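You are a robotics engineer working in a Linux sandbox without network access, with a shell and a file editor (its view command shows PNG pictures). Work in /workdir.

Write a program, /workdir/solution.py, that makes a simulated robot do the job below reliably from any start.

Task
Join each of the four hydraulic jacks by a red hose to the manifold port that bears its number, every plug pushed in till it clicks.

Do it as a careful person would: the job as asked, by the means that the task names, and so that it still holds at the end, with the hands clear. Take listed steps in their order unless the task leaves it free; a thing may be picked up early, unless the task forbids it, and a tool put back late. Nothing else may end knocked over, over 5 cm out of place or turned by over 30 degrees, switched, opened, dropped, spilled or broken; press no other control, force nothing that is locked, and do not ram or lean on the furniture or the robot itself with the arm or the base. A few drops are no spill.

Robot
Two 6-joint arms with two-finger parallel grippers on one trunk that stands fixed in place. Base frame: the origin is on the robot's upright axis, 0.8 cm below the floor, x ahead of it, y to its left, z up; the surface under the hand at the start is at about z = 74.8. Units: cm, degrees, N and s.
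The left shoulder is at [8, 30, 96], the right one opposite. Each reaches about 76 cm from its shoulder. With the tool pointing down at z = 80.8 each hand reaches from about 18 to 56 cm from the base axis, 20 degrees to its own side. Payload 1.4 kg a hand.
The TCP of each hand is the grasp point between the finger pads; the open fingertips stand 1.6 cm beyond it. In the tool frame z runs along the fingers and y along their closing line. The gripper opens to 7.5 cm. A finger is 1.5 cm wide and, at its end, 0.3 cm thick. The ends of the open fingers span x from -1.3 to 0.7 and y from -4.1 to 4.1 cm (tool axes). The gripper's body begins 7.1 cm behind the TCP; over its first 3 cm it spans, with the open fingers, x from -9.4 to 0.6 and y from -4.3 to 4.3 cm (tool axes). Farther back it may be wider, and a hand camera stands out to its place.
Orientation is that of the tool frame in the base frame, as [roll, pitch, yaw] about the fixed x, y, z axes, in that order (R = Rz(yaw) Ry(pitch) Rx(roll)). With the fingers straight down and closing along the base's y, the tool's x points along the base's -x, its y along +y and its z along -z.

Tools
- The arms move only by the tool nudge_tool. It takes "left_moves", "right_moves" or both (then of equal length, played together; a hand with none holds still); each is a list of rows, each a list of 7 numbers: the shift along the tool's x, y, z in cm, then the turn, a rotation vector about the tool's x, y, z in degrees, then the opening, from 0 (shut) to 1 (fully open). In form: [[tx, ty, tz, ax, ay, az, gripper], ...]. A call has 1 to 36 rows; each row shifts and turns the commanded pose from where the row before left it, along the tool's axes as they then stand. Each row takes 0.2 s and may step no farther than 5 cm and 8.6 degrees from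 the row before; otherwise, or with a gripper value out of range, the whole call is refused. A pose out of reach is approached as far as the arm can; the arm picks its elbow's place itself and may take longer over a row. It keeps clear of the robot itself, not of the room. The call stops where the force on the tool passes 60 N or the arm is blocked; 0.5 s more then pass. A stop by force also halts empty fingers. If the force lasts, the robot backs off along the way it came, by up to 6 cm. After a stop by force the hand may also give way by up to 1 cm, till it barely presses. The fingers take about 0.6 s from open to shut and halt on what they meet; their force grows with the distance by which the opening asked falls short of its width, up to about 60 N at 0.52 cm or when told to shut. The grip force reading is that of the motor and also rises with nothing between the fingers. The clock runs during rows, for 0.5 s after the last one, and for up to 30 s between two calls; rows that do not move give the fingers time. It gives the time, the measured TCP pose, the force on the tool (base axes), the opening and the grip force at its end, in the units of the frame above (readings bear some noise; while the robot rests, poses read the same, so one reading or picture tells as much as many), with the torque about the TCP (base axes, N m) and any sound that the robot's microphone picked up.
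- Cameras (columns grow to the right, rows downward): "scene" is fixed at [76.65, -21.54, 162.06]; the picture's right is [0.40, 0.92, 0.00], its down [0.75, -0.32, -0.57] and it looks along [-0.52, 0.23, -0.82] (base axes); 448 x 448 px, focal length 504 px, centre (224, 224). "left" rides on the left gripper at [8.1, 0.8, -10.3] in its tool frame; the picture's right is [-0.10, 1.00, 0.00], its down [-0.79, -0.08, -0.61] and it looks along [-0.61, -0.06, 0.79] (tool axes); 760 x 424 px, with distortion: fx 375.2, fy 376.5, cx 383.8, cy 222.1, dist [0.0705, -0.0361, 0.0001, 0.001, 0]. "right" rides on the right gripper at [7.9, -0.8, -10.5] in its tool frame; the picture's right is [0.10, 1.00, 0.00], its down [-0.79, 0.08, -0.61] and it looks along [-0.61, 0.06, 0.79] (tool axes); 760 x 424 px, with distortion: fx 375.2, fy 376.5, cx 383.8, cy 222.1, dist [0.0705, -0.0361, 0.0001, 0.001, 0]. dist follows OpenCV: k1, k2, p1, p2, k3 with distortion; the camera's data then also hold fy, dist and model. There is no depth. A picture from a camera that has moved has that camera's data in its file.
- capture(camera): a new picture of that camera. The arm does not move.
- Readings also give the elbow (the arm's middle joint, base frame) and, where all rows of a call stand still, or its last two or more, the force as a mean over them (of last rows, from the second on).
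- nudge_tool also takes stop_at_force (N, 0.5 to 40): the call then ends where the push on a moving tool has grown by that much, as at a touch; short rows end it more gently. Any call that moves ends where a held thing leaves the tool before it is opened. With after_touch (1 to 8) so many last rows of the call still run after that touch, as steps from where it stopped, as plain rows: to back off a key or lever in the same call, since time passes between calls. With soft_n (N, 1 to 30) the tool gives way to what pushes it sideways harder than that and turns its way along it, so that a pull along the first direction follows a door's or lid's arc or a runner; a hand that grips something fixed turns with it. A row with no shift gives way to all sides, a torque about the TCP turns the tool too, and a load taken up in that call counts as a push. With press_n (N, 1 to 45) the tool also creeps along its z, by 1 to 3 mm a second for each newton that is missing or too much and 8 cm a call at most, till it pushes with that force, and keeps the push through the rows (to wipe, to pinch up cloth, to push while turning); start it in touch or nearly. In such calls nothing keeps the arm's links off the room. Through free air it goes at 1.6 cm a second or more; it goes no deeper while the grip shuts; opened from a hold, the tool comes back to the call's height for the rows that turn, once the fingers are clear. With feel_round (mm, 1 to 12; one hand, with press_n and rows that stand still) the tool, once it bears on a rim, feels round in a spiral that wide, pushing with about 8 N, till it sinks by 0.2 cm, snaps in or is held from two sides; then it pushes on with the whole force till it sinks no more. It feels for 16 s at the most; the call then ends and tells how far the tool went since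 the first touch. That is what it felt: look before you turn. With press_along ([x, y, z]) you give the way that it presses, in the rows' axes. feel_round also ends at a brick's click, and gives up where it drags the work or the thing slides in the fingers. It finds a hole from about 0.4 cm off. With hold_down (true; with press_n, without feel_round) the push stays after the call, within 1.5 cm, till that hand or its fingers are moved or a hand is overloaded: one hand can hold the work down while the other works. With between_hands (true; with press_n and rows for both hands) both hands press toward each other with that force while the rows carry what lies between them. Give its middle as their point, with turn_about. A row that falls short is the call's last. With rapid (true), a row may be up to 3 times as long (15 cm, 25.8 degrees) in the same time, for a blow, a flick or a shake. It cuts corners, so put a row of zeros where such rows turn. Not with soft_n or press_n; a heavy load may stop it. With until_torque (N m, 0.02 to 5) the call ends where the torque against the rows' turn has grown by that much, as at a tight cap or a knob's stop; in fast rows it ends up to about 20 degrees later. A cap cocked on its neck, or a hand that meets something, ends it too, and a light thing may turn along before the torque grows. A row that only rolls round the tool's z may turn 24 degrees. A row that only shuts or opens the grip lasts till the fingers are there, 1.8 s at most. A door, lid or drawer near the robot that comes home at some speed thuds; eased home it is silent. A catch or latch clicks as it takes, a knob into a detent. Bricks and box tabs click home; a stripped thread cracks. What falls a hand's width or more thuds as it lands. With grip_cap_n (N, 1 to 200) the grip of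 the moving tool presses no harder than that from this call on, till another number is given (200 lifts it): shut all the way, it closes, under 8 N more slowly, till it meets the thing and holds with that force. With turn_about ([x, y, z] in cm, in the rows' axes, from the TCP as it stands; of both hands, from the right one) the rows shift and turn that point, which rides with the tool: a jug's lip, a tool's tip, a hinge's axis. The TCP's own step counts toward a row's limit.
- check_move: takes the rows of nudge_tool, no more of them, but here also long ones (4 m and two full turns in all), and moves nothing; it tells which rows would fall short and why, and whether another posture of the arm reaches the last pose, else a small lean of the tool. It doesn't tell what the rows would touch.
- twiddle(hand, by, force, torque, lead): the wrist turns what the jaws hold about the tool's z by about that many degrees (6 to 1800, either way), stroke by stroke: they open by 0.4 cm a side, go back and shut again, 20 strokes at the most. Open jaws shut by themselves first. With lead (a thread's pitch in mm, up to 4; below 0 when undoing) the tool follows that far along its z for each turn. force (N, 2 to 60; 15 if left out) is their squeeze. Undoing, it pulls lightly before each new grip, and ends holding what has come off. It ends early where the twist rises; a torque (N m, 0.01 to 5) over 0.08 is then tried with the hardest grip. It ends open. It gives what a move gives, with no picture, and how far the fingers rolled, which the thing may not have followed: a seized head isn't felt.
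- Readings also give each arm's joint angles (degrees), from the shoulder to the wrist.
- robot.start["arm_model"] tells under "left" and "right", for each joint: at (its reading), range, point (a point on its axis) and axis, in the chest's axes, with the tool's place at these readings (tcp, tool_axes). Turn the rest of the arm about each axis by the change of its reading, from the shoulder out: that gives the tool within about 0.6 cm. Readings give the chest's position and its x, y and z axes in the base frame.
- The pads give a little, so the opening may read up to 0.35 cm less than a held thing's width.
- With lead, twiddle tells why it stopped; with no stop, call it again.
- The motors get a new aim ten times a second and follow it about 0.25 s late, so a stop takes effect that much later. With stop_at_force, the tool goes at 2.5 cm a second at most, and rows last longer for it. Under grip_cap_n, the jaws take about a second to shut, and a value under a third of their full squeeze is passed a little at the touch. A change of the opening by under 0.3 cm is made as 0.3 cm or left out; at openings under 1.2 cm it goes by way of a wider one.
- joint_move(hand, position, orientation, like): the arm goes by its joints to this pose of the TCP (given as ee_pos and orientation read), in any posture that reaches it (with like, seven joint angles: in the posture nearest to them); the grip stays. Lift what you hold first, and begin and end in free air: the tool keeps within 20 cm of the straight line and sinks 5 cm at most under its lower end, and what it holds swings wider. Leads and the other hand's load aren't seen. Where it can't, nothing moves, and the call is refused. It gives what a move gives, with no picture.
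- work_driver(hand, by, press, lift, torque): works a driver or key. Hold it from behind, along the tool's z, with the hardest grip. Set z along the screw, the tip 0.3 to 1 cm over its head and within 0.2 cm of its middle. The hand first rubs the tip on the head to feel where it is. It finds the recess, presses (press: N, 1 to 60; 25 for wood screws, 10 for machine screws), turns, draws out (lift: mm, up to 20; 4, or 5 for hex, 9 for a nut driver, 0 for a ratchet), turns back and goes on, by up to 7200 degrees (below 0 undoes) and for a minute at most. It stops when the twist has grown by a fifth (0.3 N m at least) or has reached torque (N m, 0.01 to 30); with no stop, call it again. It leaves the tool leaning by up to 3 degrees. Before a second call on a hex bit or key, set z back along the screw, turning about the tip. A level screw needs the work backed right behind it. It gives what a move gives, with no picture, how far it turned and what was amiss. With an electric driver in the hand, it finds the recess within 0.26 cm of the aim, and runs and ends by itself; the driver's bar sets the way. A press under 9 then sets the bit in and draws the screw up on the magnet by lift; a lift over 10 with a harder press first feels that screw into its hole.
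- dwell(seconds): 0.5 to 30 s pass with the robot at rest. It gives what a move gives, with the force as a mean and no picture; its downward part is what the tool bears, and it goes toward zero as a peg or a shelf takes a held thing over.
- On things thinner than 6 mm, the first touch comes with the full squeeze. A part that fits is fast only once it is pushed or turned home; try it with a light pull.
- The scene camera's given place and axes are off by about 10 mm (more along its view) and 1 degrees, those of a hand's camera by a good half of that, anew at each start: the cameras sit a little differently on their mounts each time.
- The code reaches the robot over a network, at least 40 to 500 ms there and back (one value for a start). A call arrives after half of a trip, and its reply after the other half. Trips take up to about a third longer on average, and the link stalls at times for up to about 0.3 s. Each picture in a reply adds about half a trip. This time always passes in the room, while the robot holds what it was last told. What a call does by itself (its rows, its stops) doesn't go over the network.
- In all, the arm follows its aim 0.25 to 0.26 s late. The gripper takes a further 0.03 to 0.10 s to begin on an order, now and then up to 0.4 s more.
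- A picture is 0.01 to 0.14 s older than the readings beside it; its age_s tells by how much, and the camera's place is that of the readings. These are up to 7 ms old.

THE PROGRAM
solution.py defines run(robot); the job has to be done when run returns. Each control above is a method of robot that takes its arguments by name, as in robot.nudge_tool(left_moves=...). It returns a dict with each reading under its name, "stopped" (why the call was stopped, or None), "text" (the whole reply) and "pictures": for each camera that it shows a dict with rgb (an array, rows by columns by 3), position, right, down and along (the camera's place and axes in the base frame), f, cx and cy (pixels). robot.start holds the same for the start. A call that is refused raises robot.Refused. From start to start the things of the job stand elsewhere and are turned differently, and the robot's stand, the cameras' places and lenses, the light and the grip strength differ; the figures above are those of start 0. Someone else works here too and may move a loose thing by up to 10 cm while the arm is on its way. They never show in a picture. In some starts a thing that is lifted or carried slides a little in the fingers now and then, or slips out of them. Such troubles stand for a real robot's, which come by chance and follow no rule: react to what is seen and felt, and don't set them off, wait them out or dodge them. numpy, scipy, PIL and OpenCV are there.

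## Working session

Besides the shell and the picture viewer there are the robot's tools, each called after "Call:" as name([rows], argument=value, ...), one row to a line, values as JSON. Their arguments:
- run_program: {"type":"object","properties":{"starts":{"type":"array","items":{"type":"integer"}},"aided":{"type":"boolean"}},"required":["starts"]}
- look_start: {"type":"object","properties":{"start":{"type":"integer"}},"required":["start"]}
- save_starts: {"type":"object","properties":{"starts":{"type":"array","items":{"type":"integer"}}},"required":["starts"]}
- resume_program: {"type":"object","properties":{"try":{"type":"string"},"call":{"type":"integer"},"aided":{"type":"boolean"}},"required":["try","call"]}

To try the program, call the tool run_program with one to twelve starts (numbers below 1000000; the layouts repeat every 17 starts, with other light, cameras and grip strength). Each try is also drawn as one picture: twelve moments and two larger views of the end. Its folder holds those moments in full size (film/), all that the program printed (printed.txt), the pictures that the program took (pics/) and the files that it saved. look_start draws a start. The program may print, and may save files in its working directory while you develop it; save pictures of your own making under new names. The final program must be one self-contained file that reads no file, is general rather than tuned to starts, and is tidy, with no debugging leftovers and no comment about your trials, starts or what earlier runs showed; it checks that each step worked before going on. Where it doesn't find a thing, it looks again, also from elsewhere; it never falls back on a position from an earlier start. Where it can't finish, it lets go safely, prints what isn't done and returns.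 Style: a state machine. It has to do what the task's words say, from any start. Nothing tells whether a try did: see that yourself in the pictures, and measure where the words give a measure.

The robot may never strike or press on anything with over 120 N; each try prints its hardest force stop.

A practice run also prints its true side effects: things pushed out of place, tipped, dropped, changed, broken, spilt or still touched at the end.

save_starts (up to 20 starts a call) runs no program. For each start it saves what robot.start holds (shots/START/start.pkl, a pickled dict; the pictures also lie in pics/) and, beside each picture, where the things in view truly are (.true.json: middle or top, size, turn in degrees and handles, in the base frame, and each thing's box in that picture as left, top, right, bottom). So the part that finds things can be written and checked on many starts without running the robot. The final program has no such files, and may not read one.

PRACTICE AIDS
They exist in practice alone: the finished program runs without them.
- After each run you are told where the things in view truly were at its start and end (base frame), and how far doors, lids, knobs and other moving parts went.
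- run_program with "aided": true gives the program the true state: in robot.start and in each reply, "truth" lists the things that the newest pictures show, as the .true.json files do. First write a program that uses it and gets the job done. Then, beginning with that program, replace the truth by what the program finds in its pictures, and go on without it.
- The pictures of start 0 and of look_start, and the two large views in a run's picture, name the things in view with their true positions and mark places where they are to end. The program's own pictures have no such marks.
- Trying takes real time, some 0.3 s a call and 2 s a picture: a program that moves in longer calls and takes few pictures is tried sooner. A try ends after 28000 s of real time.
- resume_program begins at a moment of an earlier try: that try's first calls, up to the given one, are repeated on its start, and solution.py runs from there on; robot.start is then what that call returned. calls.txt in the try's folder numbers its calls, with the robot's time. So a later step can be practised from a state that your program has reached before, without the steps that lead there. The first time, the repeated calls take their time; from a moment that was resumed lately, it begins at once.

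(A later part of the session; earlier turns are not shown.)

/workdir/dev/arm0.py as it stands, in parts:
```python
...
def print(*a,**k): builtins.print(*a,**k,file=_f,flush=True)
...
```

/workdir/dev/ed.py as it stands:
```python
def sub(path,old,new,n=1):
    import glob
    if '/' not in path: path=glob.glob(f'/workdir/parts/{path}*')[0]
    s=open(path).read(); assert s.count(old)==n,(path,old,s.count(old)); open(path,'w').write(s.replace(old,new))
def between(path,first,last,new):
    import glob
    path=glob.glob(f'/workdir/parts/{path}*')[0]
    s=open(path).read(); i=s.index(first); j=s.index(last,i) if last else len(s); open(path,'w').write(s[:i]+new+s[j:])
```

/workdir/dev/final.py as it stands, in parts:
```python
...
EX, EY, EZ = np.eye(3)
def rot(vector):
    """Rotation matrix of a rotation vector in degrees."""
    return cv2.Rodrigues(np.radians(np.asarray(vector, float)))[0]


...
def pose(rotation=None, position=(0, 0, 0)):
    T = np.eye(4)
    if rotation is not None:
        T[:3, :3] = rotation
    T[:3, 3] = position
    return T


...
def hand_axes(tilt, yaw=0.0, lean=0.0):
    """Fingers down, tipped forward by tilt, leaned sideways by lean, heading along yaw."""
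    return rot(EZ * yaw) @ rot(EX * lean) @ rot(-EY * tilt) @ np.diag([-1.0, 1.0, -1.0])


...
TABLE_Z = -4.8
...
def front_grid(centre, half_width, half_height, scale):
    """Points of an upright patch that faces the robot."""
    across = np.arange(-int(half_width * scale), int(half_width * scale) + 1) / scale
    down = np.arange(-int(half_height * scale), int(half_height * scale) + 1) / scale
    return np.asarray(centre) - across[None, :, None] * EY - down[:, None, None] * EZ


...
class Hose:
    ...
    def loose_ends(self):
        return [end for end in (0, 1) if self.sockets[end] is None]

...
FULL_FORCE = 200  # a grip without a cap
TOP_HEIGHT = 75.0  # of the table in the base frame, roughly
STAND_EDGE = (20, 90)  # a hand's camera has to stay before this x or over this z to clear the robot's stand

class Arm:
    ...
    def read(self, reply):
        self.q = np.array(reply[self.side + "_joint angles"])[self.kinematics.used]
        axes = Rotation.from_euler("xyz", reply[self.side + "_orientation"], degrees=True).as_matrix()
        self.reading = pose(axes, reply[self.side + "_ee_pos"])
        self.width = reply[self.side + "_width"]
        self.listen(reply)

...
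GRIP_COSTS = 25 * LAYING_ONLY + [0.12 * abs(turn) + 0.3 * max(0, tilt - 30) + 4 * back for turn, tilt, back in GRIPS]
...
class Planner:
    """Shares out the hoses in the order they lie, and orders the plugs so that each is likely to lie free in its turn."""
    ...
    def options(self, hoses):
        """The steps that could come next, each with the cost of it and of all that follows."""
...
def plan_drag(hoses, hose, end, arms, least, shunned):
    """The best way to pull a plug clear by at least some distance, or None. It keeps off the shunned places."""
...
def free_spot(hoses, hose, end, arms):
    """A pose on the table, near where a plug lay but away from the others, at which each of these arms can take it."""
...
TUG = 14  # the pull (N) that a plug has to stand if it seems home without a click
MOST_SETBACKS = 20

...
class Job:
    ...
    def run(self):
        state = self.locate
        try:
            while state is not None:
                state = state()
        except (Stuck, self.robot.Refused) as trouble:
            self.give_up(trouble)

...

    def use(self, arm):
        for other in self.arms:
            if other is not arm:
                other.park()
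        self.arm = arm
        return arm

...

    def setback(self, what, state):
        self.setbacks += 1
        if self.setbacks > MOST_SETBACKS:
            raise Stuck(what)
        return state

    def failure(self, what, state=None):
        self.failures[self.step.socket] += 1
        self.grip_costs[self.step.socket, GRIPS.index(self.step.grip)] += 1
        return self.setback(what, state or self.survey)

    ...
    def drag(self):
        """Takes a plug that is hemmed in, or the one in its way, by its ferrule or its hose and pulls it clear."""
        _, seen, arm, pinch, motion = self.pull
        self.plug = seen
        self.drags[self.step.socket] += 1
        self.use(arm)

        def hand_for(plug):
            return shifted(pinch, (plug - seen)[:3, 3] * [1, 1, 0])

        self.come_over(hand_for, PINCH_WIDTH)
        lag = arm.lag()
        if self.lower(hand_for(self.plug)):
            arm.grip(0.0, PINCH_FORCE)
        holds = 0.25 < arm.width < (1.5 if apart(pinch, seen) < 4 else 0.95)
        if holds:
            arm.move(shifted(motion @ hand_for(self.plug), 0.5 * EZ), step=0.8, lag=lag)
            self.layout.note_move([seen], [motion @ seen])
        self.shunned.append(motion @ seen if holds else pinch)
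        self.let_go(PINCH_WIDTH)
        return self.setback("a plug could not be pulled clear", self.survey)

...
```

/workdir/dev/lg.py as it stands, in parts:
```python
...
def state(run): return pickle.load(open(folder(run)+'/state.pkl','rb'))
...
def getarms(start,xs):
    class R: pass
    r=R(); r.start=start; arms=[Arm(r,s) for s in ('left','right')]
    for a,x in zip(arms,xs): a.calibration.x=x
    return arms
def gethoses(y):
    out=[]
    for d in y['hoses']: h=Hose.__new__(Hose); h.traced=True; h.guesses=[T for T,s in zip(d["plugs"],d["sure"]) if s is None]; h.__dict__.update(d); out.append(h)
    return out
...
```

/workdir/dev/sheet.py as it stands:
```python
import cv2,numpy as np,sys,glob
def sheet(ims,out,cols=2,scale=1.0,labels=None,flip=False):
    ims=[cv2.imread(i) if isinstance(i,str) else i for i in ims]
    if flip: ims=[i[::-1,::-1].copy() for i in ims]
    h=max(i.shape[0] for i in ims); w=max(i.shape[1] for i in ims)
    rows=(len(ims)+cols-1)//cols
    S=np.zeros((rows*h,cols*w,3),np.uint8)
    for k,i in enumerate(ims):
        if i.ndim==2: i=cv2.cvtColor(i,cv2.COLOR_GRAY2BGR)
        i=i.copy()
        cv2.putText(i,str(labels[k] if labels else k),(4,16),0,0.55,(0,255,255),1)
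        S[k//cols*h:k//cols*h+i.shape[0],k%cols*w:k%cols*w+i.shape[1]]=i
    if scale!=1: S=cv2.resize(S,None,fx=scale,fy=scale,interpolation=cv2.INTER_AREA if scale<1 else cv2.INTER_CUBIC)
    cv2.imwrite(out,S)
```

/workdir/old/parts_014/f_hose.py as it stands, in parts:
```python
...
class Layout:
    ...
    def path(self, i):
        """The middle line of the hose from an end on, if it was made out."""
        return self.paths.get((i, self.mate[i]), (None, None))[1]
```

```bash
cd /workdir; grep -h "seated [0-7] q" runs/028_start28/log.txt | sed -E 's/ c[0-9]+ / /; s/ +/ /g; s/\[ /[/g; s/ \]/]/g'; head -c 600 runs/028_start28/calls.txt; grep -c . runs/028_start28/calls.txt
```

```text
 102 v25 seated 5 q 0.9 11 [1.63 0.02 -0.15] [-0.87 1.91 0.64] False
 174 v58 seated 7 q 0.95 5 [1.66 0.01 -0.22] [1.79 2.99 0.27] False
 256 v81 seated 4 q 0.9 10 [1.36 0.02 -0.06] [-6.16 2.65 1.57] False
 309 v99 seated 2 q 0.92 7 [1.6 -0.01 -0.13] [-0.16 1.7 -0.39] False
 366 v116 seated 0 q 0.92 4 [1.59 0. -0.13] [-0.64 0.91 -0.13] False
 417 v132 seated 6 q 0.9 6 [1.6 0.03 -0.17] [3.47 1.92 1.05] False
 468 v151 seated 1 q 0.95 6 [1.66 -0.02 -0.17] [0.99 2.42 0.09] False
 519 v171 seated 3 q 0.95 6 [1.54 -0.02 -0.09] [7.23 1.96 -0.72] False
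 522 v172 seated 0 q 0.88 5 [1.45 0.02 0.04] [-0.24 -0.57 1.4] False
 522 v172 seated 1 q 0.83 5 [1.67 0.02 -0.14] [4.91 -0.61 1.22] False
 524 v173 seated 2 q 0.91 5 [1.63 -0.01 -0.11] [-0.26 0.61 -0.36] False
 524 v173 seated 3 q 0.95 5 [1.61 -0.05 -0.1] [6.86 1.13 -0.91] False
 530 v174 seated 4 q 0.86 5 [1.45 0.04 -0.02] [-6.21 0.73 1.77] False
 530 v174 seated 5 q 0.94 5 [1.6 -0. -0.12] [59.25 0.71 0.01] False
 532 v175 seated 6 q 0.89 5 [1.61 0.04 -0.17] [2.48 1.29 0.85] False
 532 v175 seated 7 q 0.92 5 [1.67 -0.08 -0.23] [0.07 1.34 -1.68] False
1 1.8 s nudge_tool
2 3.6 s nudge_tool
3 3.7 s capture
4 5.5 s nudge_tool
5 5.6 s capture
6 7.5 s nudge_tool
7 7.6 s capture
8 9.6 s nudge_tool
9 9.7 s capture
10 11.6 s nudge_tool
11 11.7 s capture
12 13.7 s nudge_tool
13 13.8 s capture
14 15.8 s nudge_tool
15 15.9 s capture
16 18.2 s nudge_tool
17 18.3 s capture
18 20.2 s nudge_tool
19 20.3 s capture
20 23.0 s nudge_tool
21 24.6 s nudge_tool
22 24.7 s capture
23 26.4 s nudge_tool
24 26.5 s capture
25 28.4 s nudge_tool
26 28.5 s capture
27 30.3 s nudge_tool
28 30.4 s capture
29 32.3 s nudge_tool
30 32.4 s capture
31 34.4 s nudge_tool
32 34.5 s473
```

```bash
cd /workdir; sed -i 's/^MOST_SETBACKS = 20/MOST_SETBACKS = 35/' parts/h_job.py; bash dev/build.sh; cat dev/build.sh; sed -n 1,290p dev/final.py
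```

```text
#!/bin/bash
cd /workdir
cat parts/*.py dev/dbg.py > dev/sol.py
cat parts/*.py | grep -v '^ *debug[_a-z]*(' > dev/final.py
if [ "$1" = final ]; then cp dev/final.py solution.py; else cp dev/sol.py solution.py; fi
python -m py_compile dev/sol.py
import collections
import copy
import functools
import itertools
import operator
import re

import cv2
import numpy as np
from scipy import ndimage
from scipy.optimize import linear_sum_assignment
from scipy.spatial.distance import cdist
from scipy.spatial.transform import Rotation

# ---------------------------------------------------------------- geometry

EX, EY, EZ = np.eye(3)


def rot(vector):
    """Rotation matrix of a rotation vector in degrees."""
    return cv2.Rodrigues(np.radians(np.asarray(vector, float)))[0]


def rotvec(matrix):
    return Rotation.from_matrix(matrix).as_rotvec(degrees=True)


def pose(rotation=None, position=(0, 0, 0)):
    T = np.eye(4)
    if rotation is not None:
        T[:3, :3] = rotation
    T[:3, 3] = position
    return T


def twist(values):
    """Pose of a shift (three values, cm) and a turn (three values, degrees)."""
    return pose(rot(values[3:6]), values[:3])


def inv(T):
    return pose(T[:3, :3].T, -T[:3, :3].T @ T[:3, 3])


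def apply(T, points):
    return np.asarray(points, float) @ T[:3, :3].T + T[:3, 3]


def shifted(T, shift):
    return pose(T[:3, :3], T[:3, 3] + shift)


def unit(v):
    v = np.asarray(v, float)
    return v / np.maximum(np.linalg.norm(v, axis=-1, keepdims=True), 1e-12)


def wrap(angle):
    return (angle + 180) % 360 - 180


def hand_axes(tilt, yaw=0.0, lean=0.0):
    """Fingers down, tipped forward by tilt, leaned sideways by lean, heading along yaw."""
    return rot(EZ * yaw) @ rot(EX * lean) @ rot(-EY * tilt) @ np.diag([-1.0, 1.0, -1.0])


def robust_fit(residuals, x0, prior_mean, prior_info, scale, rounds=6):
    """Gauss-Newton fit with Cauchy weights and a Gaussian prior; gives the estimate and its information."""
    x = np.array(x0, float)
    for _ in range(rounds):
        r = residuals(x)
        J = np.stack([(residuals(x + step) - r) / 1e-3 for step in np.eye(len(x)) * 1e-3], -1)
        w = 1 / (1 + (r / scale) ** 2)
        info = J.T @ (J * w[:, None]) + prior_info
        step = np.linalg.solve(info, J.T @ (w * r) + prior_info @ (x - prior_mean))
        x = x - step
        if np.abs(step).max() < 2e-3:
            break
    return x, info


class View:
    """A picture with its lens model; T is the camera's pose in the frame that it is used in."""

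    def __init__(self, picture):
        self.rgb = np.asarray(picture["rgb"], np.uint8)
        axes = np.array([picture["right"], picture["down"], picture["along"]], float).T
        self.given = pose(Rotation.from_matrix(axes).as_matrix(), picture["position"])
        self.T = self.given
        self.K = np.array([[picture["f"], 0, picture["cx"]],
                           [0, picture.get("fy", picture["f"]), picture["cy"]], [0, 0, 1]], float)
        self.dist = np.array(picture.get("dist", np.zeros(5)), float)
        self.size = np.array(self.rgb.shape[1::-1])
        self.clear = np.ones(self.rgb.shape[:2], np.uint8)

    def project(self, points, T=None):
        T = self.T if T is None else T
        q = (np.asarray(points, float) - T[:3, 3]) @ T[:3, :3]
        depth = np.maximum(q[..., 2], 0.05)
        x, y = q[..., 0] / depth, q[..., 1] / depth
        k1, k2, p1, p2, k3 = self.dist
        r2 = np.minimum(x * x + y * y, 2.0)
        k = 1 + r2 * (k1 + r2 * (k2 + r2 * k3))
        u = x * k + 2 * p1 * x * y + p2 * (r2 + 2 * x * x)
        v = y * k + 2 * p2 * x * y + p1 * (r2 + 2 * y * y)
        return np.stack([u * self.K[0, 0] + self.K[0, 2], v * self.K[1, 1] + self.K[1, 2]], -1)

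    def rays(self, pixels):
        flat = cv2.undistortPoints(np.asarray(pixels, float).reshape(-1, 1, 2), self.K, self.dist).reshape(-1, 2)
        return unit(np.c_[flat, np.ones(len(flat))] @ self.T[:3, :3].T)

    def sees(self, pixels, margin=0):
        """Whether pixels lie in the picture and are not behind the fingers."""
        inside = np.all((pixels >= margin) & (pixels <= self.size - 1 - margin), -1)
        at = np.clip(np.rint(pixels), 0, self.size - 1).astype(int)
        return inside & (self.clear[at[..., 1], at[..., 0]] > 0)


def sample(image, pixels):
    """Bilinear samples of an image at an array of pixel positions of any shape."""
    flat = np.asarray(pixels, np.float32).reshape(-1, 2)
    count = len(flat)
    flat = np.concatenate([flat, np.zeros((-count % 1024, 2), np.float32)]).reshape(-1, 1024, 2)
    values = cv2.remap(image, flat, None, cv2.INTER_LINEAR, borderMode=cv2.BORDER_REPLICATE)
    return values.reshape((-1,) + image.shape[2:])[:count].reshape(pixels.shape[:-1] + image.shape[2:])


# ---------------------------------------------------------------- the rig
# Rig frame: origin midway along the line of the socket mouths, x into the sockets, y to the left, z up.

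TABLE_Z = -4.8
SOCKET_Y = np.array([25.0, 16.0, 6.9, 2.3, -2.3, -6.9, -16.0, -25.0])
IS_JACK = np.abs(SOCKET_Y) > 10
JACK_RADIUS = 3.2
MOUTHS = np.outer(SOCKET_Y, EY)
LABELS = MOUTHS + np.where(IS_JACK[:, None], [1.74, 0, 2.79], [3.23, 0, 2.96])
LABEL_SIZE = np.where(IS_JACK, 2.35, 2.23)
GLYPHS = """
.....+##+..... ..-++##++-.... ....++##++-... .......+##+...
...-+####-.... .-#######+-... ..-########-.. ......-####-..
..-######-.... .+##+--+##+... ..+##+--+##+.. ......+####-..
..+#--+##-.... -##+...-##+... .-##+...-###.. .....+#####-..
..--..+##-.... ----....+#+... ..---....###.. ....-##-+##-..
......+##-.... .......-##+... ........-##+.. ....+#+.+##-..
......+##-.... .......+##-... .....---###-.. ...+##..+##-..
......+##-.... .....-+##+.... .....+###+-... ..-##-..+##-..
......+##-.... ....-###+..... .....+####+... ..+#+...+##-..
......+##-.... ...-###+...... .......-+##+.. .+##....+##-..
......+##-.... ..-###-....... .........+##-. .###++++###+-.
......+##-.... .-###-........ .--+-....+##-. -############-
......+##-.... -###-......... .+##+....###-. .+++++++###++.
..----###----. +###+----+-... .-###+--+###.. ........+##-..
.-+#########+. +##########-.. ..-########-.. ........+##-..
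.-+#########+. +#########+... ...-++###+-... ........+##-..
"""


def label_template(number, size, scale, bow=(0, 0)):
    """A white label with its number and a little of the darker ground, at scale pixels to the cm.

    On a round jack the label's sides seem shifted: by bow (right, down) at 1 cm from its middle."""
    rows = [line.split()[number - 1] for line in GLYPHS.split("\n") if line]
    card = np.full((26, 26), 0.1, np.float32)
    card[2:24, 2:24] = 1
    left = 7 if number == 2 else 6
    card[5:21, left:left + 14] = [[1 - 0.3 * ".-+#".index(c) for c in row] for row in rows]
    side = 2 * int(0.59 * size * scale) + 1
    grid = (np.indices((side, side))[::-1].transpose(1, 2, 0) - side // 2) / scale
    return cv2.GaussianBlur(sample(card, (grid - grid[..., :1] ** 2 * bow) * 22 / size + 12.5), (0, 0), 0.6)


def mouth_template(scale):
    """The dark bore in a socket's steel face."""
    half = int(0.72 * scale)
    radius = np.hypot(*(np.indices((2 * half + 1,) * 2) - half)) / scale
    return np.clip((radius - 0.45) * scale / 1.5 + 0.5, 0, 1).astype(np.float32)


def front_grid(centre, half_width, half_height, scale):
    """Points of an upright patch that faces the robot."""
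    across = np.arange(-int(half_width * scale), int(half_width * scale) + 1) / scale
    down = np.arange(-int(half_height * scale), int(half_height * scale) + 1) / scale
    return np.asarray(centre) - across[None, :, None] * EY - down[:, None, None] * EZ


def match_shown(patch, shown, template):
    """Normalised correlation of a template with those pixels of a patch that show; 0 where too few do.

    The template's top rows don't count, since the edge over a label may be lit or dark."""
    def total(image, weights):
        return cv2.matchTemplate(image.astype(np.float32), weights.astype(np.float32), cv2.TM_CCORR)

    patch, ones = (patch - patch.mean()) * shown, np.ones_like(template)
    ones[:len(ones) // 9] = 0
    template = template * ones
    count = np.maximum(total(shown, ones), 1)
    seen, model = total(patch, ones), total(shown, template)
    spread = (total(patch ** 2, ones) - seen ** 2 / count) * (total(shown, template ** 2) - model ** 2 / count)
    score = (total(patch, template) - seen * model / count) / np.sqrt(np.maximum(spread, count))
    return np.where(count > 0.62 * ones.sum(), score, 0)


def match_patch(view, image, centre, templates, reach, scale):
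    """Looks for upright templates within reach of a point; gives the best pixel and each template's score."""
    half = templates[0].shape[0] // 2
    grid = front_grid(centre, (half + 0.5) / scale + reach, (half + 0.5) / scale + reach, scale)
    pixels = view.project(grid)
    patch, shown = sample(image, pixels), view.sees(pixels, 1)
    maps = [match_shown(patch, shown, template) for template in templates]
    scores = np.array([m.max() for m in maps])
    best = np.pad(maps[int(scores.argmax())], 1)
    row, col = np.unravel_index(best.argmax(), best.shape)
    if scores.max() <= 0 or not best[row - 1:row + 2, col - 1:col + 2].all():
        return None, scores * 0
    peak = [0.5 * (a - c) / min(a - 2 * b + c, -1e-6)
            for a, b, c in (best[row, col - 1:col + 2], best[row - 1:row + 2, col])]
    return view.project(grid[row + half - 1, col + half - 1] - (peak[0] * EY + peak[1] * EZ) / scale), scores


def rig_marks(view, reach, plugged=()):
    """Finds labels and empty bores near where view.T puts them.

    Gives their rig points, their pixels and, by socket, how well each number fits its label."""
    scale = 14
    colour = view.rgb.astype(np.float32)
    blue, grey = cv2.GaussianBlur(colour[..., 2], (0, 0), 0.6), cv2.GaussianBlur(colour.mean(2), (0, 0), 0.6)
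    points, pixels, readings = [], [], {}
    for socket in range(8):
        to_camera = view.T[:3, 3] - LABELS[socket]
        if -to_camera[0] < 0.35 * np.linalg.norm(to_camera) or not view.sees(view.project(LABELS[socket]), -40):
            continue
        bow = IS_JACK[socket] * np.clip(to_camera[1:] / to_camera[0], -1.4, 1.4) / (2 * JACK_RADIUS)
        numbers = [label_template(n, LABEL_SIZE[socket], scale, bow) for n in (1, 2, 3, 4)]
        pixel, scores = match_patch(view, blue, LABELS[socket], numbers, reach, scale)
        if scores.max() > 0.72:
            points.append(LABELS[socket])
            pixels.append(pixel)
            readings[socket] = scores
        if socket not in plugged:
            pixel, scores = match_patch(view, grey, MOUTHS[socket], [mouth_template(scale)], min(reach, 0.8), scale)
            if scores.max() > 0.72:
                points.append(MOUTHS[socket])
                pixels.append(pixel)
    return np.reshape(points, (-1, 3)), np.reshape(pixels, (-1, 2)), readings


def search_rig(view):
    """Searches a whole picture for the row of labels, with no guess but that it stands ahead, within reach.

    view.T is in the base frame. Gives rig points and their pixels, or None."""
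    scale = 8
    blue = cv2.GaussianBlur(view.rgb[..., 2].astype(np.float32), (0, 0), 0.6)
    grid = front_grid([53, 0, 82], 50, 17, scale)
    pixels = view.project(grid)
    patch = sample(blue, pixels)
    score = np.zeros(patch.shape, np.float32)
    for size, number in itertools.product((1.7, 2.0, 2.3, 2.65, 3.05), (1, 2, 3, 4)):
        template = label_template(number, size, scale)
        half = template.shape[0] // 2
        inner = score[half:-half, half:-half]
        np.maximum(inner, cv2.matchTemplate(patch, template, cv2.TM_CCOEFF_NORMED), out=inner)
    peaks = (score == ndimage.maximum_filter(score, 13)) & (score > 0.6) & view.sees(pixels, 4)
    order = np.argsort(-score[peaks])[:12]
    spots, worth = pixels[peaks][order], score[peaks][order]
    if len(spots) < 3:
        return None
    rays = view.rays(spots)
    level = view.T[:3, 3] + rays * ((82 - view.T[2, 3]) / np.minimum(rays[:, 2], -0.05))[:, None]
    best, best_pairs = 0, None
    for (a, b), (i, j) in itertools.product(itertools.permutations(range(len(spots)), 2),
                                            itertools.combinations(range(8), 2)):
        seen, model = (level[a] - level[b])[:2], (LABELS[i] - LABELS[j])[:2]
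        stretch = complex(*seen) / complex(*model)
        middle = complex(*level[a, :2]) - stretch * complex(*LABELS[i, :2])
        if not (0.75 < abs(stretch) < 1.3 and abs(np.angle(stretch, deg=True)) < 35 and abs(middle.imag) < 22):
            continue
        expected = middle + stretch * (LABELS[:, 0] + 1j * LABELS[:, 1])
        gaps = np.abs(expected[:, None] - (level[:, 0] + 1j * level[:, 1]))
        pairs = [(k, gaps[k].argmin()) for k in range(8) if gaps[k].min() < 1.3]
        total = sum(worth[n] * (1 - 0.3 * gaps[k, n]) for k, n in pairs)
        if total > best:
            best, best_pairs = total, pairs
    if best_pairs is None or len(best_pairs) < 5:
        return None
    return LABELS[[k for k, _ in best_pairs]], spots[[n for _, n in best_pairs]]


# ---------------------------------------------------------------- arm model and its calibration
```

```bash
cd /workdir; sed -n 291,618p dev/final.py
```

```text
FULL_WIDTH = 7.5
# A finger's outline as its camera sees it: tool x, distance outward from the pad, tool z.
FINGER = np.array([[0.62, 2.06, -4.33], [0.61, 0.75, -1.16], [0.61, 0.26, 1.61], [0.52, 0, 1.6], [-0.5, 0, 1.56],
                   [-3.9, 0.05, -2.1]])


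def on_finger(points, side, width):
    return (np.asarray(points, float) + EY * width / 2) * [1, side, 1]


def finger_edges(width):
    """Points on both fingers' outlines and the outlines' directions there, in the tool frame."""
    points, tangents = [], []
    for side in (-1, 1):
        corners = on_finger(FINGER, side, width)
        for a, b, count in zip(corners, corners[1:], (8, 8, 2, 3, 12)):
            points.append(a + np.outer((np.arange(count) + 0.5) / count, b - a))
            tangents.append(np.tile(side * unit(b - a), (count, 1)))
    return np.vstack(points), np.vstack(tangents)


def edge_normals(view, points, tangents, T=None):
    pixels = view.project(points, T)
    along = unit(view.project(points + 0.02 * tangents, T) - pixels)
    return pixels, np.stack([-along[..., 1], along[..., 0]], -1)


def mask_fingers(view, seat, width, margin):
    """Marks the part of a hand's picture that its own gripper hides."""
    root = [0.5, 0, -7.5]
    faces = ([[0.5, 2.6, -7.5], [0.5, 2.6, -5.3], *FINGER[:4], root], [*FINGER[3:], [-9, 0, -5.5], [-9, 0, -7.5], root],
             [[0.5, 2.6, -5.9], [0.5, -3.7, -5.9], [0.5, -3.7, -7.5], [0.5, 2.6, -7.5]])
    hidden = np.zeros_like(view.clear)
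    for side, face in itertools.product((-1, 1), faces):
        corners = on_finger(face, side, width)
        rim = np.vstack([np.linspace(a, b, 6) for a, b in zip(corners, np.roll(corners, -1, 0))])
        cv2.fillPoly(hidden, [np.rint(view.project(rim, seat)).astype(np.int32)], 1)
    view.clear = 1 - cv2.dilate(hidden, cv2.getStructuringElement(cv2.MORPH_ELLIPSE, (2 * margin + 1,) * 2))


class Kinematics:
    """The arm as its readings describe it, in the base frame."""

    def __init__(self, start, side):
        model = start["arm_model"][side]
        self.used = [i for i, axis in enumerate(model["axis"]) if np.linalg.norm(axis) > 0.5]
        chest = pose(np.array(start["chest axes"]).T, start["chest position"])
        self.home = np.array(model["at"])[self.used]
        self.limits = np.array(model["range"])[self.used]
        self.points = apply(chest, np.array(model["point"])[self.used])
        self.axes = unit(np.array(model["axis"])[self.used] @ chest[:3, :3].T)
        self.tool = chest @ pose(Rotation.from_matrix(np.array(model["tool_axes"]).T).as_matrix(), model["tcp"])

    def forward(self, q):
        """The tool's pose, and the joints' points and axes."""
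        T = np.eye(4)
        points, axes = [], []
        for point, axis, angle in zip(self.points, self.axes, q - self.home):
            points.append(apply(T, point))
            axes.append(T[:3, :3] @ axis)
            R = rot(axis * angle)
            T = T @ pose(R, point - R @ point)
        return T @ self.tool, np.array(points), np.array(axes)

    def toward(self, target, q):
        """The joints' step from some angles toward a pose, and how far off that pose is."""
        T, points, axes = self.forward(q)
        error = np.r_[target[:3, 3] - T[:3, 3], 20 * np.radians(rotvec(target[:3, :3] @ T[:3, :3].T))]
        J = np.vstack([np.cross(axes, T[:3, 3] - points).T, 20 * axes.T])
        return np.degrees(np.linalg.solve(J.T @ J + 0.3 * np.eye(len(q)), J.T @ error)), np.linalg.norm(error)

    def inverse(self, target, q):
        """Joint angles for a pose, and by how many degrees they stay inside their ranges."""
        q = np.array(q, float)
        for _ in range(40):
            step, gap = self.toward(target, q)
            if gap < 0.01:
                return q, min((q - self.limits[:, 0]).min(), (self.limits[:, 1] - q).min())
            q += step * min(1, 20 / np.abs(step).max())
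        return q, -180.0


class Calibration:
    """What lies between the readings and the truth, kept by a Kalman filter on marks in the pictures.

    State: the base's pose in the rig frame, the joints' offsets, the camera's seat, the joints' present play."""

    BASE, OFFSET, SEAT, PLAY = slice(0, 6), slice(6, 12), slice(12, 18), slice(18, 24)
    PLAY_SPREAD = np.array([0.2, 0.25, 0.25, 0.4, 0.4, 0.4])

    def __init__(self, kinematics):
        self.kinematics = kinematics
        self.x = np.r_[-50, 0, -79.5, np.zeros(21)]
        spread = np.r_[10, 10, 2, 0.3, 0.3, 20, 1, 1.5, 1.5, 2.5, 2.5, 2.5, 0.5, 0.5, 1, [0.5] * 3, self.PLAY_SPREAD]
        self.cov = np.diag(spread ** 2)

    def to_rig(self, q, x=None):
        """Takes a pose that rides on the hand from the readings' frame to the rig frame."""
        x = self.x if x is None else x
        true = self.kinematics.forward(q + x[self.OFFSET] + x[self.PLAY])[0]
        return twist(x[self.BASE]) @ true @ inv(self.kinematics.forward(q)[0])

    def camera(self, view, x=None):
        x = self.x if x is None else x
        return self.to_rig(view.q, x) @ view.given @ twist(x[self.SEAT])

    def forget_play(self, keep=0.0):
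        self.x[self.PLAY] *= keep
        self.cov[self.PLAY] *= keep
        self.cov[:, self.PLAY] *= keep
        self.cov[self.PLAY, self.PLAY] += np.diag((1 - keep ** 2) * self.PLAY_SPREAD ** 2)

    def fit(self, residuals, start):
        """The state that explains these residuals (in units of their noise), and its covariance."""
        x, prior = start, np.linalg.inv(self.cov)
        for scale in (max(2.5, 2 * np.median(np.abs(residuals(x)))), 2.5):
            x, info = robust_fit(residuals, x, self.x, prior, scale)
        return x, np.linalg.inv(info)

    def observe_rig(self, view, plugged=(), first=None):
        """Sets view.T from the rig's marks and learns from them. Gives the marks' count and the labels' readings."""
        def misses(x):
            return view.project(points, self.camera(view, x)) - pixels

        x = self.x
        if first is not None:
            points, pixels = first
            x = self.fit(lambda x: misses(x).ravel() / 2, x)[0]
        for reach, noise in ((1.8, 1.2), (0.5, 0.5)):
            view.T = self.camera(view, x)
            points, pixels, readings = rig_marks(view, reach, plugged)
            if len(points) < 2 and not readings:
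                view.T = self.camera(view)
                return 0, {}
            x, cov = self.fit(lambda x: misses(x).ravel() / noise, x)
        self.x, self.cov = x, cov
        view.T = self.camera(view)
        return int((np.linalg.norm(misses(x), axis=1) < 2).sum()), readings

    def observe_fingers(self, view, seat, width):
        """Learns the camera's seat from the outline of the open fingers. Tells whether they were made out."""
        grey = cv2.GaussianBlur(view.rgb.astype(np.float32).mean(2), (0, 0), 0.7)
        level = np.log(grey + 20)
        points, tangents = finger_edges(width)
        normals = edge_normals(view, points, tangents, seat)[1]
        shift = np.zeros(3)
        for span in (2.0, 0.5, 0.12):
            shifts = shift + np.array(list(itertools.product(np.linspace(-span, span, 15), repeat=3)))
            pixels, across = view.project(points - shifts[:, None], seat), normals * max(2, 5 * span)
            contrast = np.clip(sample(level, pixels + across) - sample(level, pixels - across), -0.5, 0.5).mean(1)
            shift = shifts[contrast.argmax()]
        if contrast.max() < 0.25:
            return False
        x = self.x.copy()
        x[self.SEAT] = np.r_[seat[:3, :3].T @ shift, 0, 0, 0]
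        for reach in (4, 2):
            pixels, normals = edge_normals(view, points, tangents, seat @ twist(x[self.SEAT]))
            steps = np.arange(-reach, reach + 0.1, 0.25)
            line = pixels[:, None] + normals[:, None] * steps[:, None]
            rise = sample(grey, line + 0.75 * normals[:, None]) - sample(grey, line - 0.75 * normals[:, None])
            found, good = pixels + normals * steps[rise.argmax(1), None], rise.max(1) > 8
            x, cov = self.fit(lambda x: np.sum((view.project(points, seat @ twist(x[self.SEAT])) - found) * normals,
                                               1)[good] / 0.5, x)
        self.x, self.cov = x, cov
        return True


# ---------------------------------------------------------------- plugs
# Plug frame: origin in the middle of the brass hexagon, x toward the nipple, z square to a flat.

HEX_CORNER, HEX_FLAT, HEX_END = 1.118, 0.968, 1.195
FERRULE_RADIUS, FERRULE_END = 0.64, -2.75
NIPPLE_RADIUS, NIPPLE_END = 0.4, 2.75
HOSE_RADIUS = 0.35


def around(angle):
    """Directions square to a plug's axis."""
    angle = np.radians(angle)
    return np.stack([0 * angle, np.cos(angle), np.sin(angle)], -1)


def inside_plug(points):
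    x, radius = points[..., 0], np.hypot(points[..., 1], points[..., 2]) + 0.02
    flat = np.abs(points @ around(np.array([30, 90, 150])).T).max(-1) + 0.02
    return (((np.abs(x) < HEX_END - 0.02) & (flat < HEX_FLAT))
            | ((x < 0) & (x > FERRULE_END + 0.02) & (radius < FERRULE_RADIUS))
            | ((x < NIPPLE_END - 0.2) & (x > FERRULE_END - 2) & (radius < HOSE_RADIUS)))


def plug_edges(eye):
    """Points on the edges of a plug that show from eye, and the edges' directions, in the plug frame."""
    lines = []
    corners = HEX_CORNER * around(np.arange(6) * 60.0)
    for corner, before in zip(corners, np.roll(corners, 1, 0)):
        lines.append((corner - HEX_END * EX, corner + HEX_END * EX, 5))
        lines += [(corner + end * EX, before + end * EX, 3) for end in (-HEX_END, HEX_END)]
    facing = np.degrees(np.arctan2(eye[2], eye[1]))
    for radius, first, last, count in ((FERRULE_RADIUS, -HEX_END, FERRULE_END + 0.2, 4),
                                       (NIPPLE_RADIUS, HEX_END, NIPPLE_END - 0.2, 3),
                                       (HOSE_RADIUS, FERRULE_END, FERRULE_END - 0.7, 2)):
        spread = np.degrees(np.arccos(min(1, radius / np.hypot(eye[1], eye[2]))))
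        for side in radius * around(facing + np.array([-spread, spread])):
            lines.append((side + first * EX, side + last * EX, count))
    for radius, x, arc in ((FERRULE_RADIUS, -HEX_END, 60), (HOSE_RADIUS + 0.03, FERRULE_END + 0.02, 30)):
        for angle in facing + np.arange(-arc, arc + 1, 30):
            ends = radius * around(angle + np.array([-1, 1])) + x * EX
            lines.append((*ends, 1))
    points = np.vstack([a + np.outer((np.arange(n) + 0.5) / n, b - a) for a, b, n in lines])
    tangents = np.vstack([np.tile(unit(b - a), (n, 1)) for a, b, n in lines])
    sight = points[:, None] + unit(eye - points)[:, None] * np.arange(0.1, 5, 0.1)[:, None]
    shown = ~inside_plug(sight).any(1)
    return points[shown], tangents[shown]


def mask_plug(view, T):
    """Marks the part of a picture that a plug hides."""
    rings = [x * EX + radius * around(np.arange(0, 360, 30)) for x, radius in
             ((-HEX_END, HEX_CORNER + 0.05), (HEX_END, HEX_CORNER + 0.05), (NIPPLE_END, NIPPLE_RADIUS))]
    outline = cv2.convexHull(np.rint(view.project(apply(T, np.vstack(rings)))).astype(np.int32))
    cv2.fillConvexPoly(view.clear, outline, 0)


def tones(view):
    """A picture as brightness, red against green and green against blue, all as logarithms."""
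    level = np.log(cv2.GaussianBlur(view.rgb.astype(np.float32), (0, 0), 0.6) + 14)
    return np.dstack([level.mean(2), 1.5 * (level[..., 0] - level[..., 1]), 1.5 * (level[..., 1] - level[..., 2])])


def plug_spots(eye):
    """Points on the side of a plug toward eye: a row each on its hose, its ferrule and its hexagon."""
    facing = np.degrees(np.arctan2(eye[2], eye[1]))
    return np.array([[x * EX + radius * around(facing + turn) for x in np.linspace(first, last, 4) for turn in (-40, 40)]
                     for radius, first, last in ((HOSE_RADIUS, FERRULE_END - 0.15, FERRULE_END - 0.8),
                                                 (FERRULE_RADIUS, -HEX_END - 0.15, FERRULE_END + 0.3),
                                                 (HEX_FLAT, 0.15 - HEX_END, HEX_END - 0.15))])


def plug_colours(tone):
    """From the tones at a plug's spots: how much redder its hose and yellower its hexagon is than its ferrule."""
    hose, ferrule, hexagon = np.moveaxis(tone.mean(-2), -2, 0)
    return (hose - ferrule)[..., 1] / 0.8, (hexagon - ferrule)[..., 2] / 0.45


def moved(points, twists):
    """Points under each of many small motions."""
    turns = Rotation.from_rotvec(twists[:, 3:], degrees=True).as_matrix()
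    return np.einsum("nij,pj->npi", turns, points) + twists[:, None, :3]


def search_plug(view, T, spread, count=1200):
    """Moves a plug's pose, within about spread (shifts and turns in its own frame), onto its picture."""
    random = np.random.default_rng(0)
    scale = view.K[0, 0] / np.linalg.norm(T[:3, 3] - view.T[:3, 3])
    mean, cov = np.zeros(6), np.diag(np.square(spread))
    for blur in np.maximum(0.8, scale * np.array([0.12, 0.09, 0.06, 0.04, 0.03])):
        image = cv2.GaussianBlur(view.tone, (0, 0), blur)
        at = T @ twist(mean)
        eye = apply(inv(at), view.T[:3, 3])
        points, tangents = plug_edges(eye)
        pixels, normals = edge_normals(view, apply(at, points), tangents @ at[:3, :3].T)
        shown = view.sees(pixels, 2)
        if shown.sum() < 12:
            break
        twists = random.multivariate_normal(mean, cov, count)
        pixels, across = view.project(apply(T, moved(points[shown], twists))), normals[shown] * blur
        step = np.linalg.norm(sample(image, pixels + across) - sample(image, pixels - across), axis=-1)
        spots = view.project(apply(T, moved(plug_spots(eye).reshape(-1, 3), twists)))
        red, brass = plug_colours(sample(view.tone, spots).reshape(count, 3, -1, 3))
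        score = np.minimum(step / 0.25, 1).mean(1) + 0.15 * red + 0.1 * brass - 0.004 * np.square(twists / spread).sum(1)
        best = twists[np.argsort(-score)[:count // 30]]
        mean, cov = best.mean(0), np.cov(best.T) + 0.08 * cov
    return T @ twist(mean)


def find_edges(view, T, reach):
    """The picture's edges next to those of a plug: its points, the pixels found, their normals, and if found."""
    points, tangents = plug_edges(apply(inv(T), view.T[:3, 3]))
    pixels, normals = edge_normals(view, apply(T, points), tangents @ T[:3, :3].T)
    shown = view.sees(pixels, 3)
    points, pixels, normals = points[shown], pixels[shown], normals[shown]
    if not shown.any():
        return points, pixels, normals, shown[shown]
    offsets = np.arange(-reach - 0.75, reach + 0.8, 0.25)
    along = normals[:, None, None, ::-1] * [1, -1] * np.linspace(-2, 2, 5)[:, None]
    profile = sample(view.tone, (pixels[:, None] + normals[:, None] * offsets[:, None])[:, :, None] + along).mean(2)
    step, offsets = np.linalg.norm(profile[:, 6:] - profile[:, :-6], axis=-1), offsets[3:-3]
    best = (step * np.exp(-0.3 * (offsets / reach) ** 2)).argmax(1)
    found = (best > 0) & (best < len(offsets) - 1) & (step.max(1) > 0.04)
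    return points, pixels + normals * offsets[best, None], normals, found


def fit_plug(view, guess, spread, vivid=1.0):
    """A plug's pose from its edges, starting at a guess; also how well edges and colours agree, from 0 to 1.

    vivid is the share of their usual contrast from which the colours agree fully."""
    spread = np.asarray(spread, float)
    T = search_plug(view, guess, spread)
    offset = inv(guess) @ T
    x = np.r_[offset[:3, 3], rotvec(offset[:3, :3])]
    for reach in (3, 2, 2):
        points, pixels, normals, found = find_edges(view, T, reach)
        if found.sum() < 12:
            return T, 0.0

        def misses(x):
            return np.sum((view.project(apply(guess @ twist(x), points)) - pixels) * normals, 1) / 0.6

        x = robust_fit(lambda x: misses(x)[found], x, np.zeros(6), np.diag(spread ** -2), 1.0)[0]
        T = guess @ twist(x)
    spots = view.project(apply(T, plug_spots(apply(inv(T), view.T[:3, 3]))))
    colours = np.clip(plug_colours(sample(view.tone, spots)), 0, vivid) / vivid
    if not view.sees(spots[0]).all():
        colours[0] = max(colours[0], 0.8)
    return T, float(np.mean(found & (np.abs(misses(x)) < 1.7)) * colours.min())


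def track_plug(view, last):
    """A held plug's pose and the quality of its fit, from where it last was.

    Seen from behind, it fits fairly well at a wrong pitch too, so a new pose has to fit plainly better."""
    fits = [fit_plug(view, last, [0.15, 0.08, 0.12, 4, 1.2, 1.5], 0.55)]
    near = [[0, 0, 0, 0, pitch, 0] for pitch in (-3, 0, 3)]
    far = [[x, 0, 0, roll, pitch, 0] for x in (-0.5, 0.5) for roll in (0, 30) for pitch in (-8, 0, 5)]
    for good, starts in ((0.88, near), (0.78, far)):
        if max(quality for _, quality in fits) < good:
            fits += [fit_plug(view, last @ twist(start), [0.4, 0.12, 0.35, 8, 1.2, 3], 0.55) for start in starts]
    return max(fits, key=lambda fit: fit[1] - np.linalg.norm(fit[0] - last, axis=0) @ [0.8, 0.2, 0, 0.08])
```

```bash
cd /workdir/dev && cat > /tmp/e8.py <<'EOF'
from ed import *
sub('a_geometry','import collections\n','''"""Joins each of four hydraulic jacks by a red hose to the manifold port with its number.

The states of the job (class Job, at the end):

    locate -> survey -> choose -> grasp -> carry -> align -> push -> release -> survey ... -> inspect -> finish

drag and lay make room for a plug, withdraw follows a missed socket and recover a poor grip or a slip.
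Lengths are in cm, angles in degrees and forces in N; a pose is a 4 x 4 matrix.
"""
import collections
''')
sub('a_geometry','''def hand_axes(tilt, yaw=0.0, lean=0.0):
    """Fingers down, tipped forward by tilt, leaned sideways by lean, heading along yaw."""
    return rot(EZ * yaw) @ rot(EX * lean) @ rot''','''def hand_axes(tilt, yaw=0.0):
    """Fingers down, tipped forward by tilt, heading along yaw."""
    return rot(EZ * yaw) @ rot''')
sub('b_rig','GLYPHS = """','# The numerals 1 to 4, side by side.\nGLYPHS = """')
sub('b_rig','''TABLE_Z = -4.8
''','''TABLE_Z = -4.8
TOP_HEIGHT = 74.7  # of the table in the base frame, roughly
ARM_LENGTH = 50.0  # the search for the rig begins so far ahead
''')
sub('g_arm','TOP_HEIGHT = 75.0  # of the table in the base frame, roughly\n','')
sub('b_rig','''    scale = 8
''','''    scale, height = 8, TOP_HEIGHT + 7.3
''')
sub('b_rig','front_grid([53, 0, 82], 50, 17, scale)','front_grid([ARM_LENGTH + 3, 0, height], 50, 17, scale)')
sub('b_rig','((82 - view.T[2, 3])','((height - view.T[2, 3])')
sub('c_model','np.r_[-50, 0, -79.5, np.zeros(21)]','np.r_[-ARM_LENGTH, 0, TABLE_Z - TOP_HEIGHT, np.zeros(21)]')
sub('h_job','''        except (Stuck, self.robot.Refused) as trouble:''','''        except (Stuck, self.robot.Refused, ValueError, LookupError, cv2.error) as trouble:''')
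sub('h_job','''        return self.setback("a plug could not be pulled clear", self.survey)''','''        return self.setback("a plug stays hemmed in", self.survey)''')
sub('h_job','''    def setback(self, what, state):
''','''    def setback(self, what, state):
        """Counts a detour and gives the state to go on with, unless there have been too many."""
''')
sub('h_job','''    def use(self, arm):
''','''    def use(self, arm):
        """Makes an arm the working one, with the other out of its way."""
''')
sub('h_job','''    def failure(self, what, state=None):
''','''    def failure(self, what, state=None):
        """A setback that tells against the step in hand."""
''')
EOF
PYTHONPATH=/workdir/dev python /tmp/e8.py; cd ..; bash dev/build.sh; python - <<'EOF'
import ast,re,collections
s=open('/workdir/dev/final.py').read(); t=ast.parse(s)
words=collections.Counter(re.findall(r'[A-Za-z_]\w*',s))
names=set()
for n in ast.walk(t):
    if isinstance(n,(ast.FunctionDef,ast.ClassDef)): names.add(n.name)
    if isinstance(n,ast.Name) and isinstance(n.ctx,ast.Store): names.add(n.id)
    if isinstance(n,ast.Attribute) and isinstance(n.ctx,ast.Store): names.add(n.attr)
print('once:',[n for n in names if words[n]<2])
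for f in ast.walk(t):
    if isinstance(f,ast.FunctionDef):
        st={n.id for n in ast.walk(f) if isinstance(n,ast.Name) and isinstance(n.ctx,ast.Store)}|{a.arg for a in f.args.args}
        ld={n.id for n in ast.walk(f) if isinstance(n,ast.Name) and isinstance(n.ctx,ast.Load)}
        if st-ld-{'_','self'}: print(f.name,st-ld-{'_','self'})
L=s.split('\n'); print(len(L),[(i+1,len(l)) for i,l in enumerate(L) if len(l)>124]); print('debug' in s)
EOF
cat > dev/t_fuzz.py <<'EOF'
import sys,time,traceback; sys.path.insert(0,'/workdir/dev')
from lg import *
rng=np.random.default_rng(int(sys.argv[1])); n=0; t0=time.time()
runs=[f.split('/')[-2] for f in glob.glob('/workdir/runs/02[0-8]_*/state.pkl')]
while time.time()-t0<float(sys.argv[2]):
    r=runs[rng.integers(len(runs))]; S=state(r)
    if not S['layouts'] or not S['check']: continue
    k=rng.integers(len(S['layouts'])); y=S['layouts'][k]; arms=getarms(S['start'],y['x']); H=gethoses(y); partner=list(S['check'].values())[0]['job']['partner']
    try:
        if sum(len(h.loose_ends()) for h in H)<=6:
            P=Planner(H,partner,arms,np.tile(GRIP_COSTS,(8,1))); list(P.options(P.hoses))
        ends=[(h,e) for h in H for e in h.loose_ends()]; h,e=ends[rng.integers(len(ends))]
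        plan_drag(H,h,e,arms,2,[pose()]); free_spot(H,h,e,arms); n+=1
    except Exception: print(r,k,traceback.format_exc()[-400:])
print(n,'ok')
EOF
(python dev/t_fuzz.py 1 240 & python dev/t_fuzz.py 2 240; wait) | tail -30
```

```text
once: []
1876 [(1131, 128), (1148, 126), (1296, 129), (1316, 125), (1384, 129), (1399, 128), (1485, 125), (1750, 128)]
False
68 ok
67 ok
```

```bash
cd /workdir; awk 'length>120 {print FILENAME": "$0}' parts/*.py | grep -v " debug" | sed 's/parts\///'
```

```text
d_plug.py:     return np.array([[x * EX + radius * around(facing + turn) for x in np.linspace(first, last, 4) for turn in (-40, 40)]
d_plug.py:         score = np.minimum(step / 0.25, 1).mean(1) + 0.15 * red + 0.1 * brass - 0.004 * np.square(twists / spread).sum(1)
e_survey.py:     return [pose(rot(EZ * angle[i, j]), [xs[i], ys[j], PLUG_Z]) for i, j in sorted(peaks, key=lambda p: -score[tuple(p)])]
f_hose.py:         height = HOSE_Z + 0.1 + (start[2] - HOSE_Z) * sag(length) + (ends[:, 2].min() - HOSE_Z) * sag(HOSE_LENGTH - length)
f_hose.py:         arrival = (cost[:, None] + np.abs((at[:, None] - ends_at) / 0.6) ** 2 + (wrap(way[:, None] - ends_way) / 20) ** 2
f_hose.py:     and whether it surely belongs to this hose (None where the plug was not seen; guesses then tells where it may be)."""
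f_hose.py:     """Tells which plugs of different views are the same. Gives for each plug its pose and quality by view, best first."""
f_hose.py:         self.sockets = [None] * len(plugs[:count]) + [socket for socket in sorted(seated) if partner[socket] not in seated]
f_hose.py:             self.trace(view, [plug[view][0] if view in plug else T for plug, T in zip(plugs[:count], self.ends)] + fixed)
f_hose.py:         line = self.lines[j, i][1] if (j, i) in self.lines else self.lines[i, j][1][::-1] if (i, j) in self.lines else None
g_space.py: GRIPS = PUSHING_GRIPS + [Grip(turn, tilt, back) for tilt, back in ((UPRIGHT, 0), (30, 1.8), (30, 3.8)) for turn in (0, -18, 18)]
g_space.py:     return level @ pose(rot(EZ * turn), (PAD_AHEAD - GRIP_BACK - back) * EX) @ pose(hand_axes(tilt), [-PAD_AHEAD, 0, GRIP_UP])
g_space.py:     """The fixed, the hanging and the lying parts of a hose as balls, without the plug and the first stretch at an end."""
g_space.py:     return [np.vstack(balls) for balls in zip(*[hose_balls(hose, end if hose is own else None, skip) for hose in hoses])]
g_space.py:     """Shares out the hoses in the order they lie, and orders the plugs so that each is likely to lie free in its turn."""
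g_space.py:                 places = np.clip(mate[1, 3] + (1 - 2 * end) * (READY_GAPS + 2 * crossed), SOCKET_Y.min() - 2, SOCKET_Y.max() + 2)
g_space.py:                 costs += [6 + 0.12 * plug_gap(usual, spot) + self.upset(hose, end, spot, 4 + 3 * crossed) for spot in spots]
g_space.py:         """What it costs that a loose other end is pulled along, or left with less than some gap, so that the hose twists."""
g_space.py:         return np.array([[reach_trouble(arm, grip_pose(hose.plugs[end], *grip)) for grip in GRIPS] for arm in self.arms])
g_space.py:     holds = sorted(((cost + shun(hand), arm, hand) for cost, arm, hand in pinches(hoses, hose, end, arms)), key=COST)[:4]
g_space.py:     return Room([grip_pose(spot) for spot in spots], GRIP_WIDTH + 1.5, spots).trouble(clutter(hoses, hose, end, HOSE_LENGTH / 2))
g_space.py:     return next((spots[k] for k in costs.argsort() if all(arm.room(grip_pose(spots[k])) > 18 for arm in arms)), hose.plugs[end])
h_job.py:         """The best drag of the chosen plug or, if nothing fixed bars it, of a loose one beside it; None if there is none."""
h_job.py:         drags = [plan_drag(hoses, hose, end, self.arms, least, self.shunned) for hose in hoses for end in hose.loose_ends()
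h_job.py:         if any(None not in hose.sockets and self.partner[hose.sockets[0]] != hose.sockets[1] for hose in self.layout.hoses):
h_job.py:         self.held = inv(grip_pose(pose(), 0, grip.tilt, grip.back)) @ twist([-0.25, 0, 0, 30 * (arm.width < 1.93), 0, 0])
h_job.py:         return self.survey if self.lays[step.socket] < 3 else self.setback("a plug does not stay where it is laid", self.survey)
h_job.py:         print(f"Not done: {trouble}. Still without a plug: {', '.join(left) if self.number else 'all jacks and ports'}.")
```

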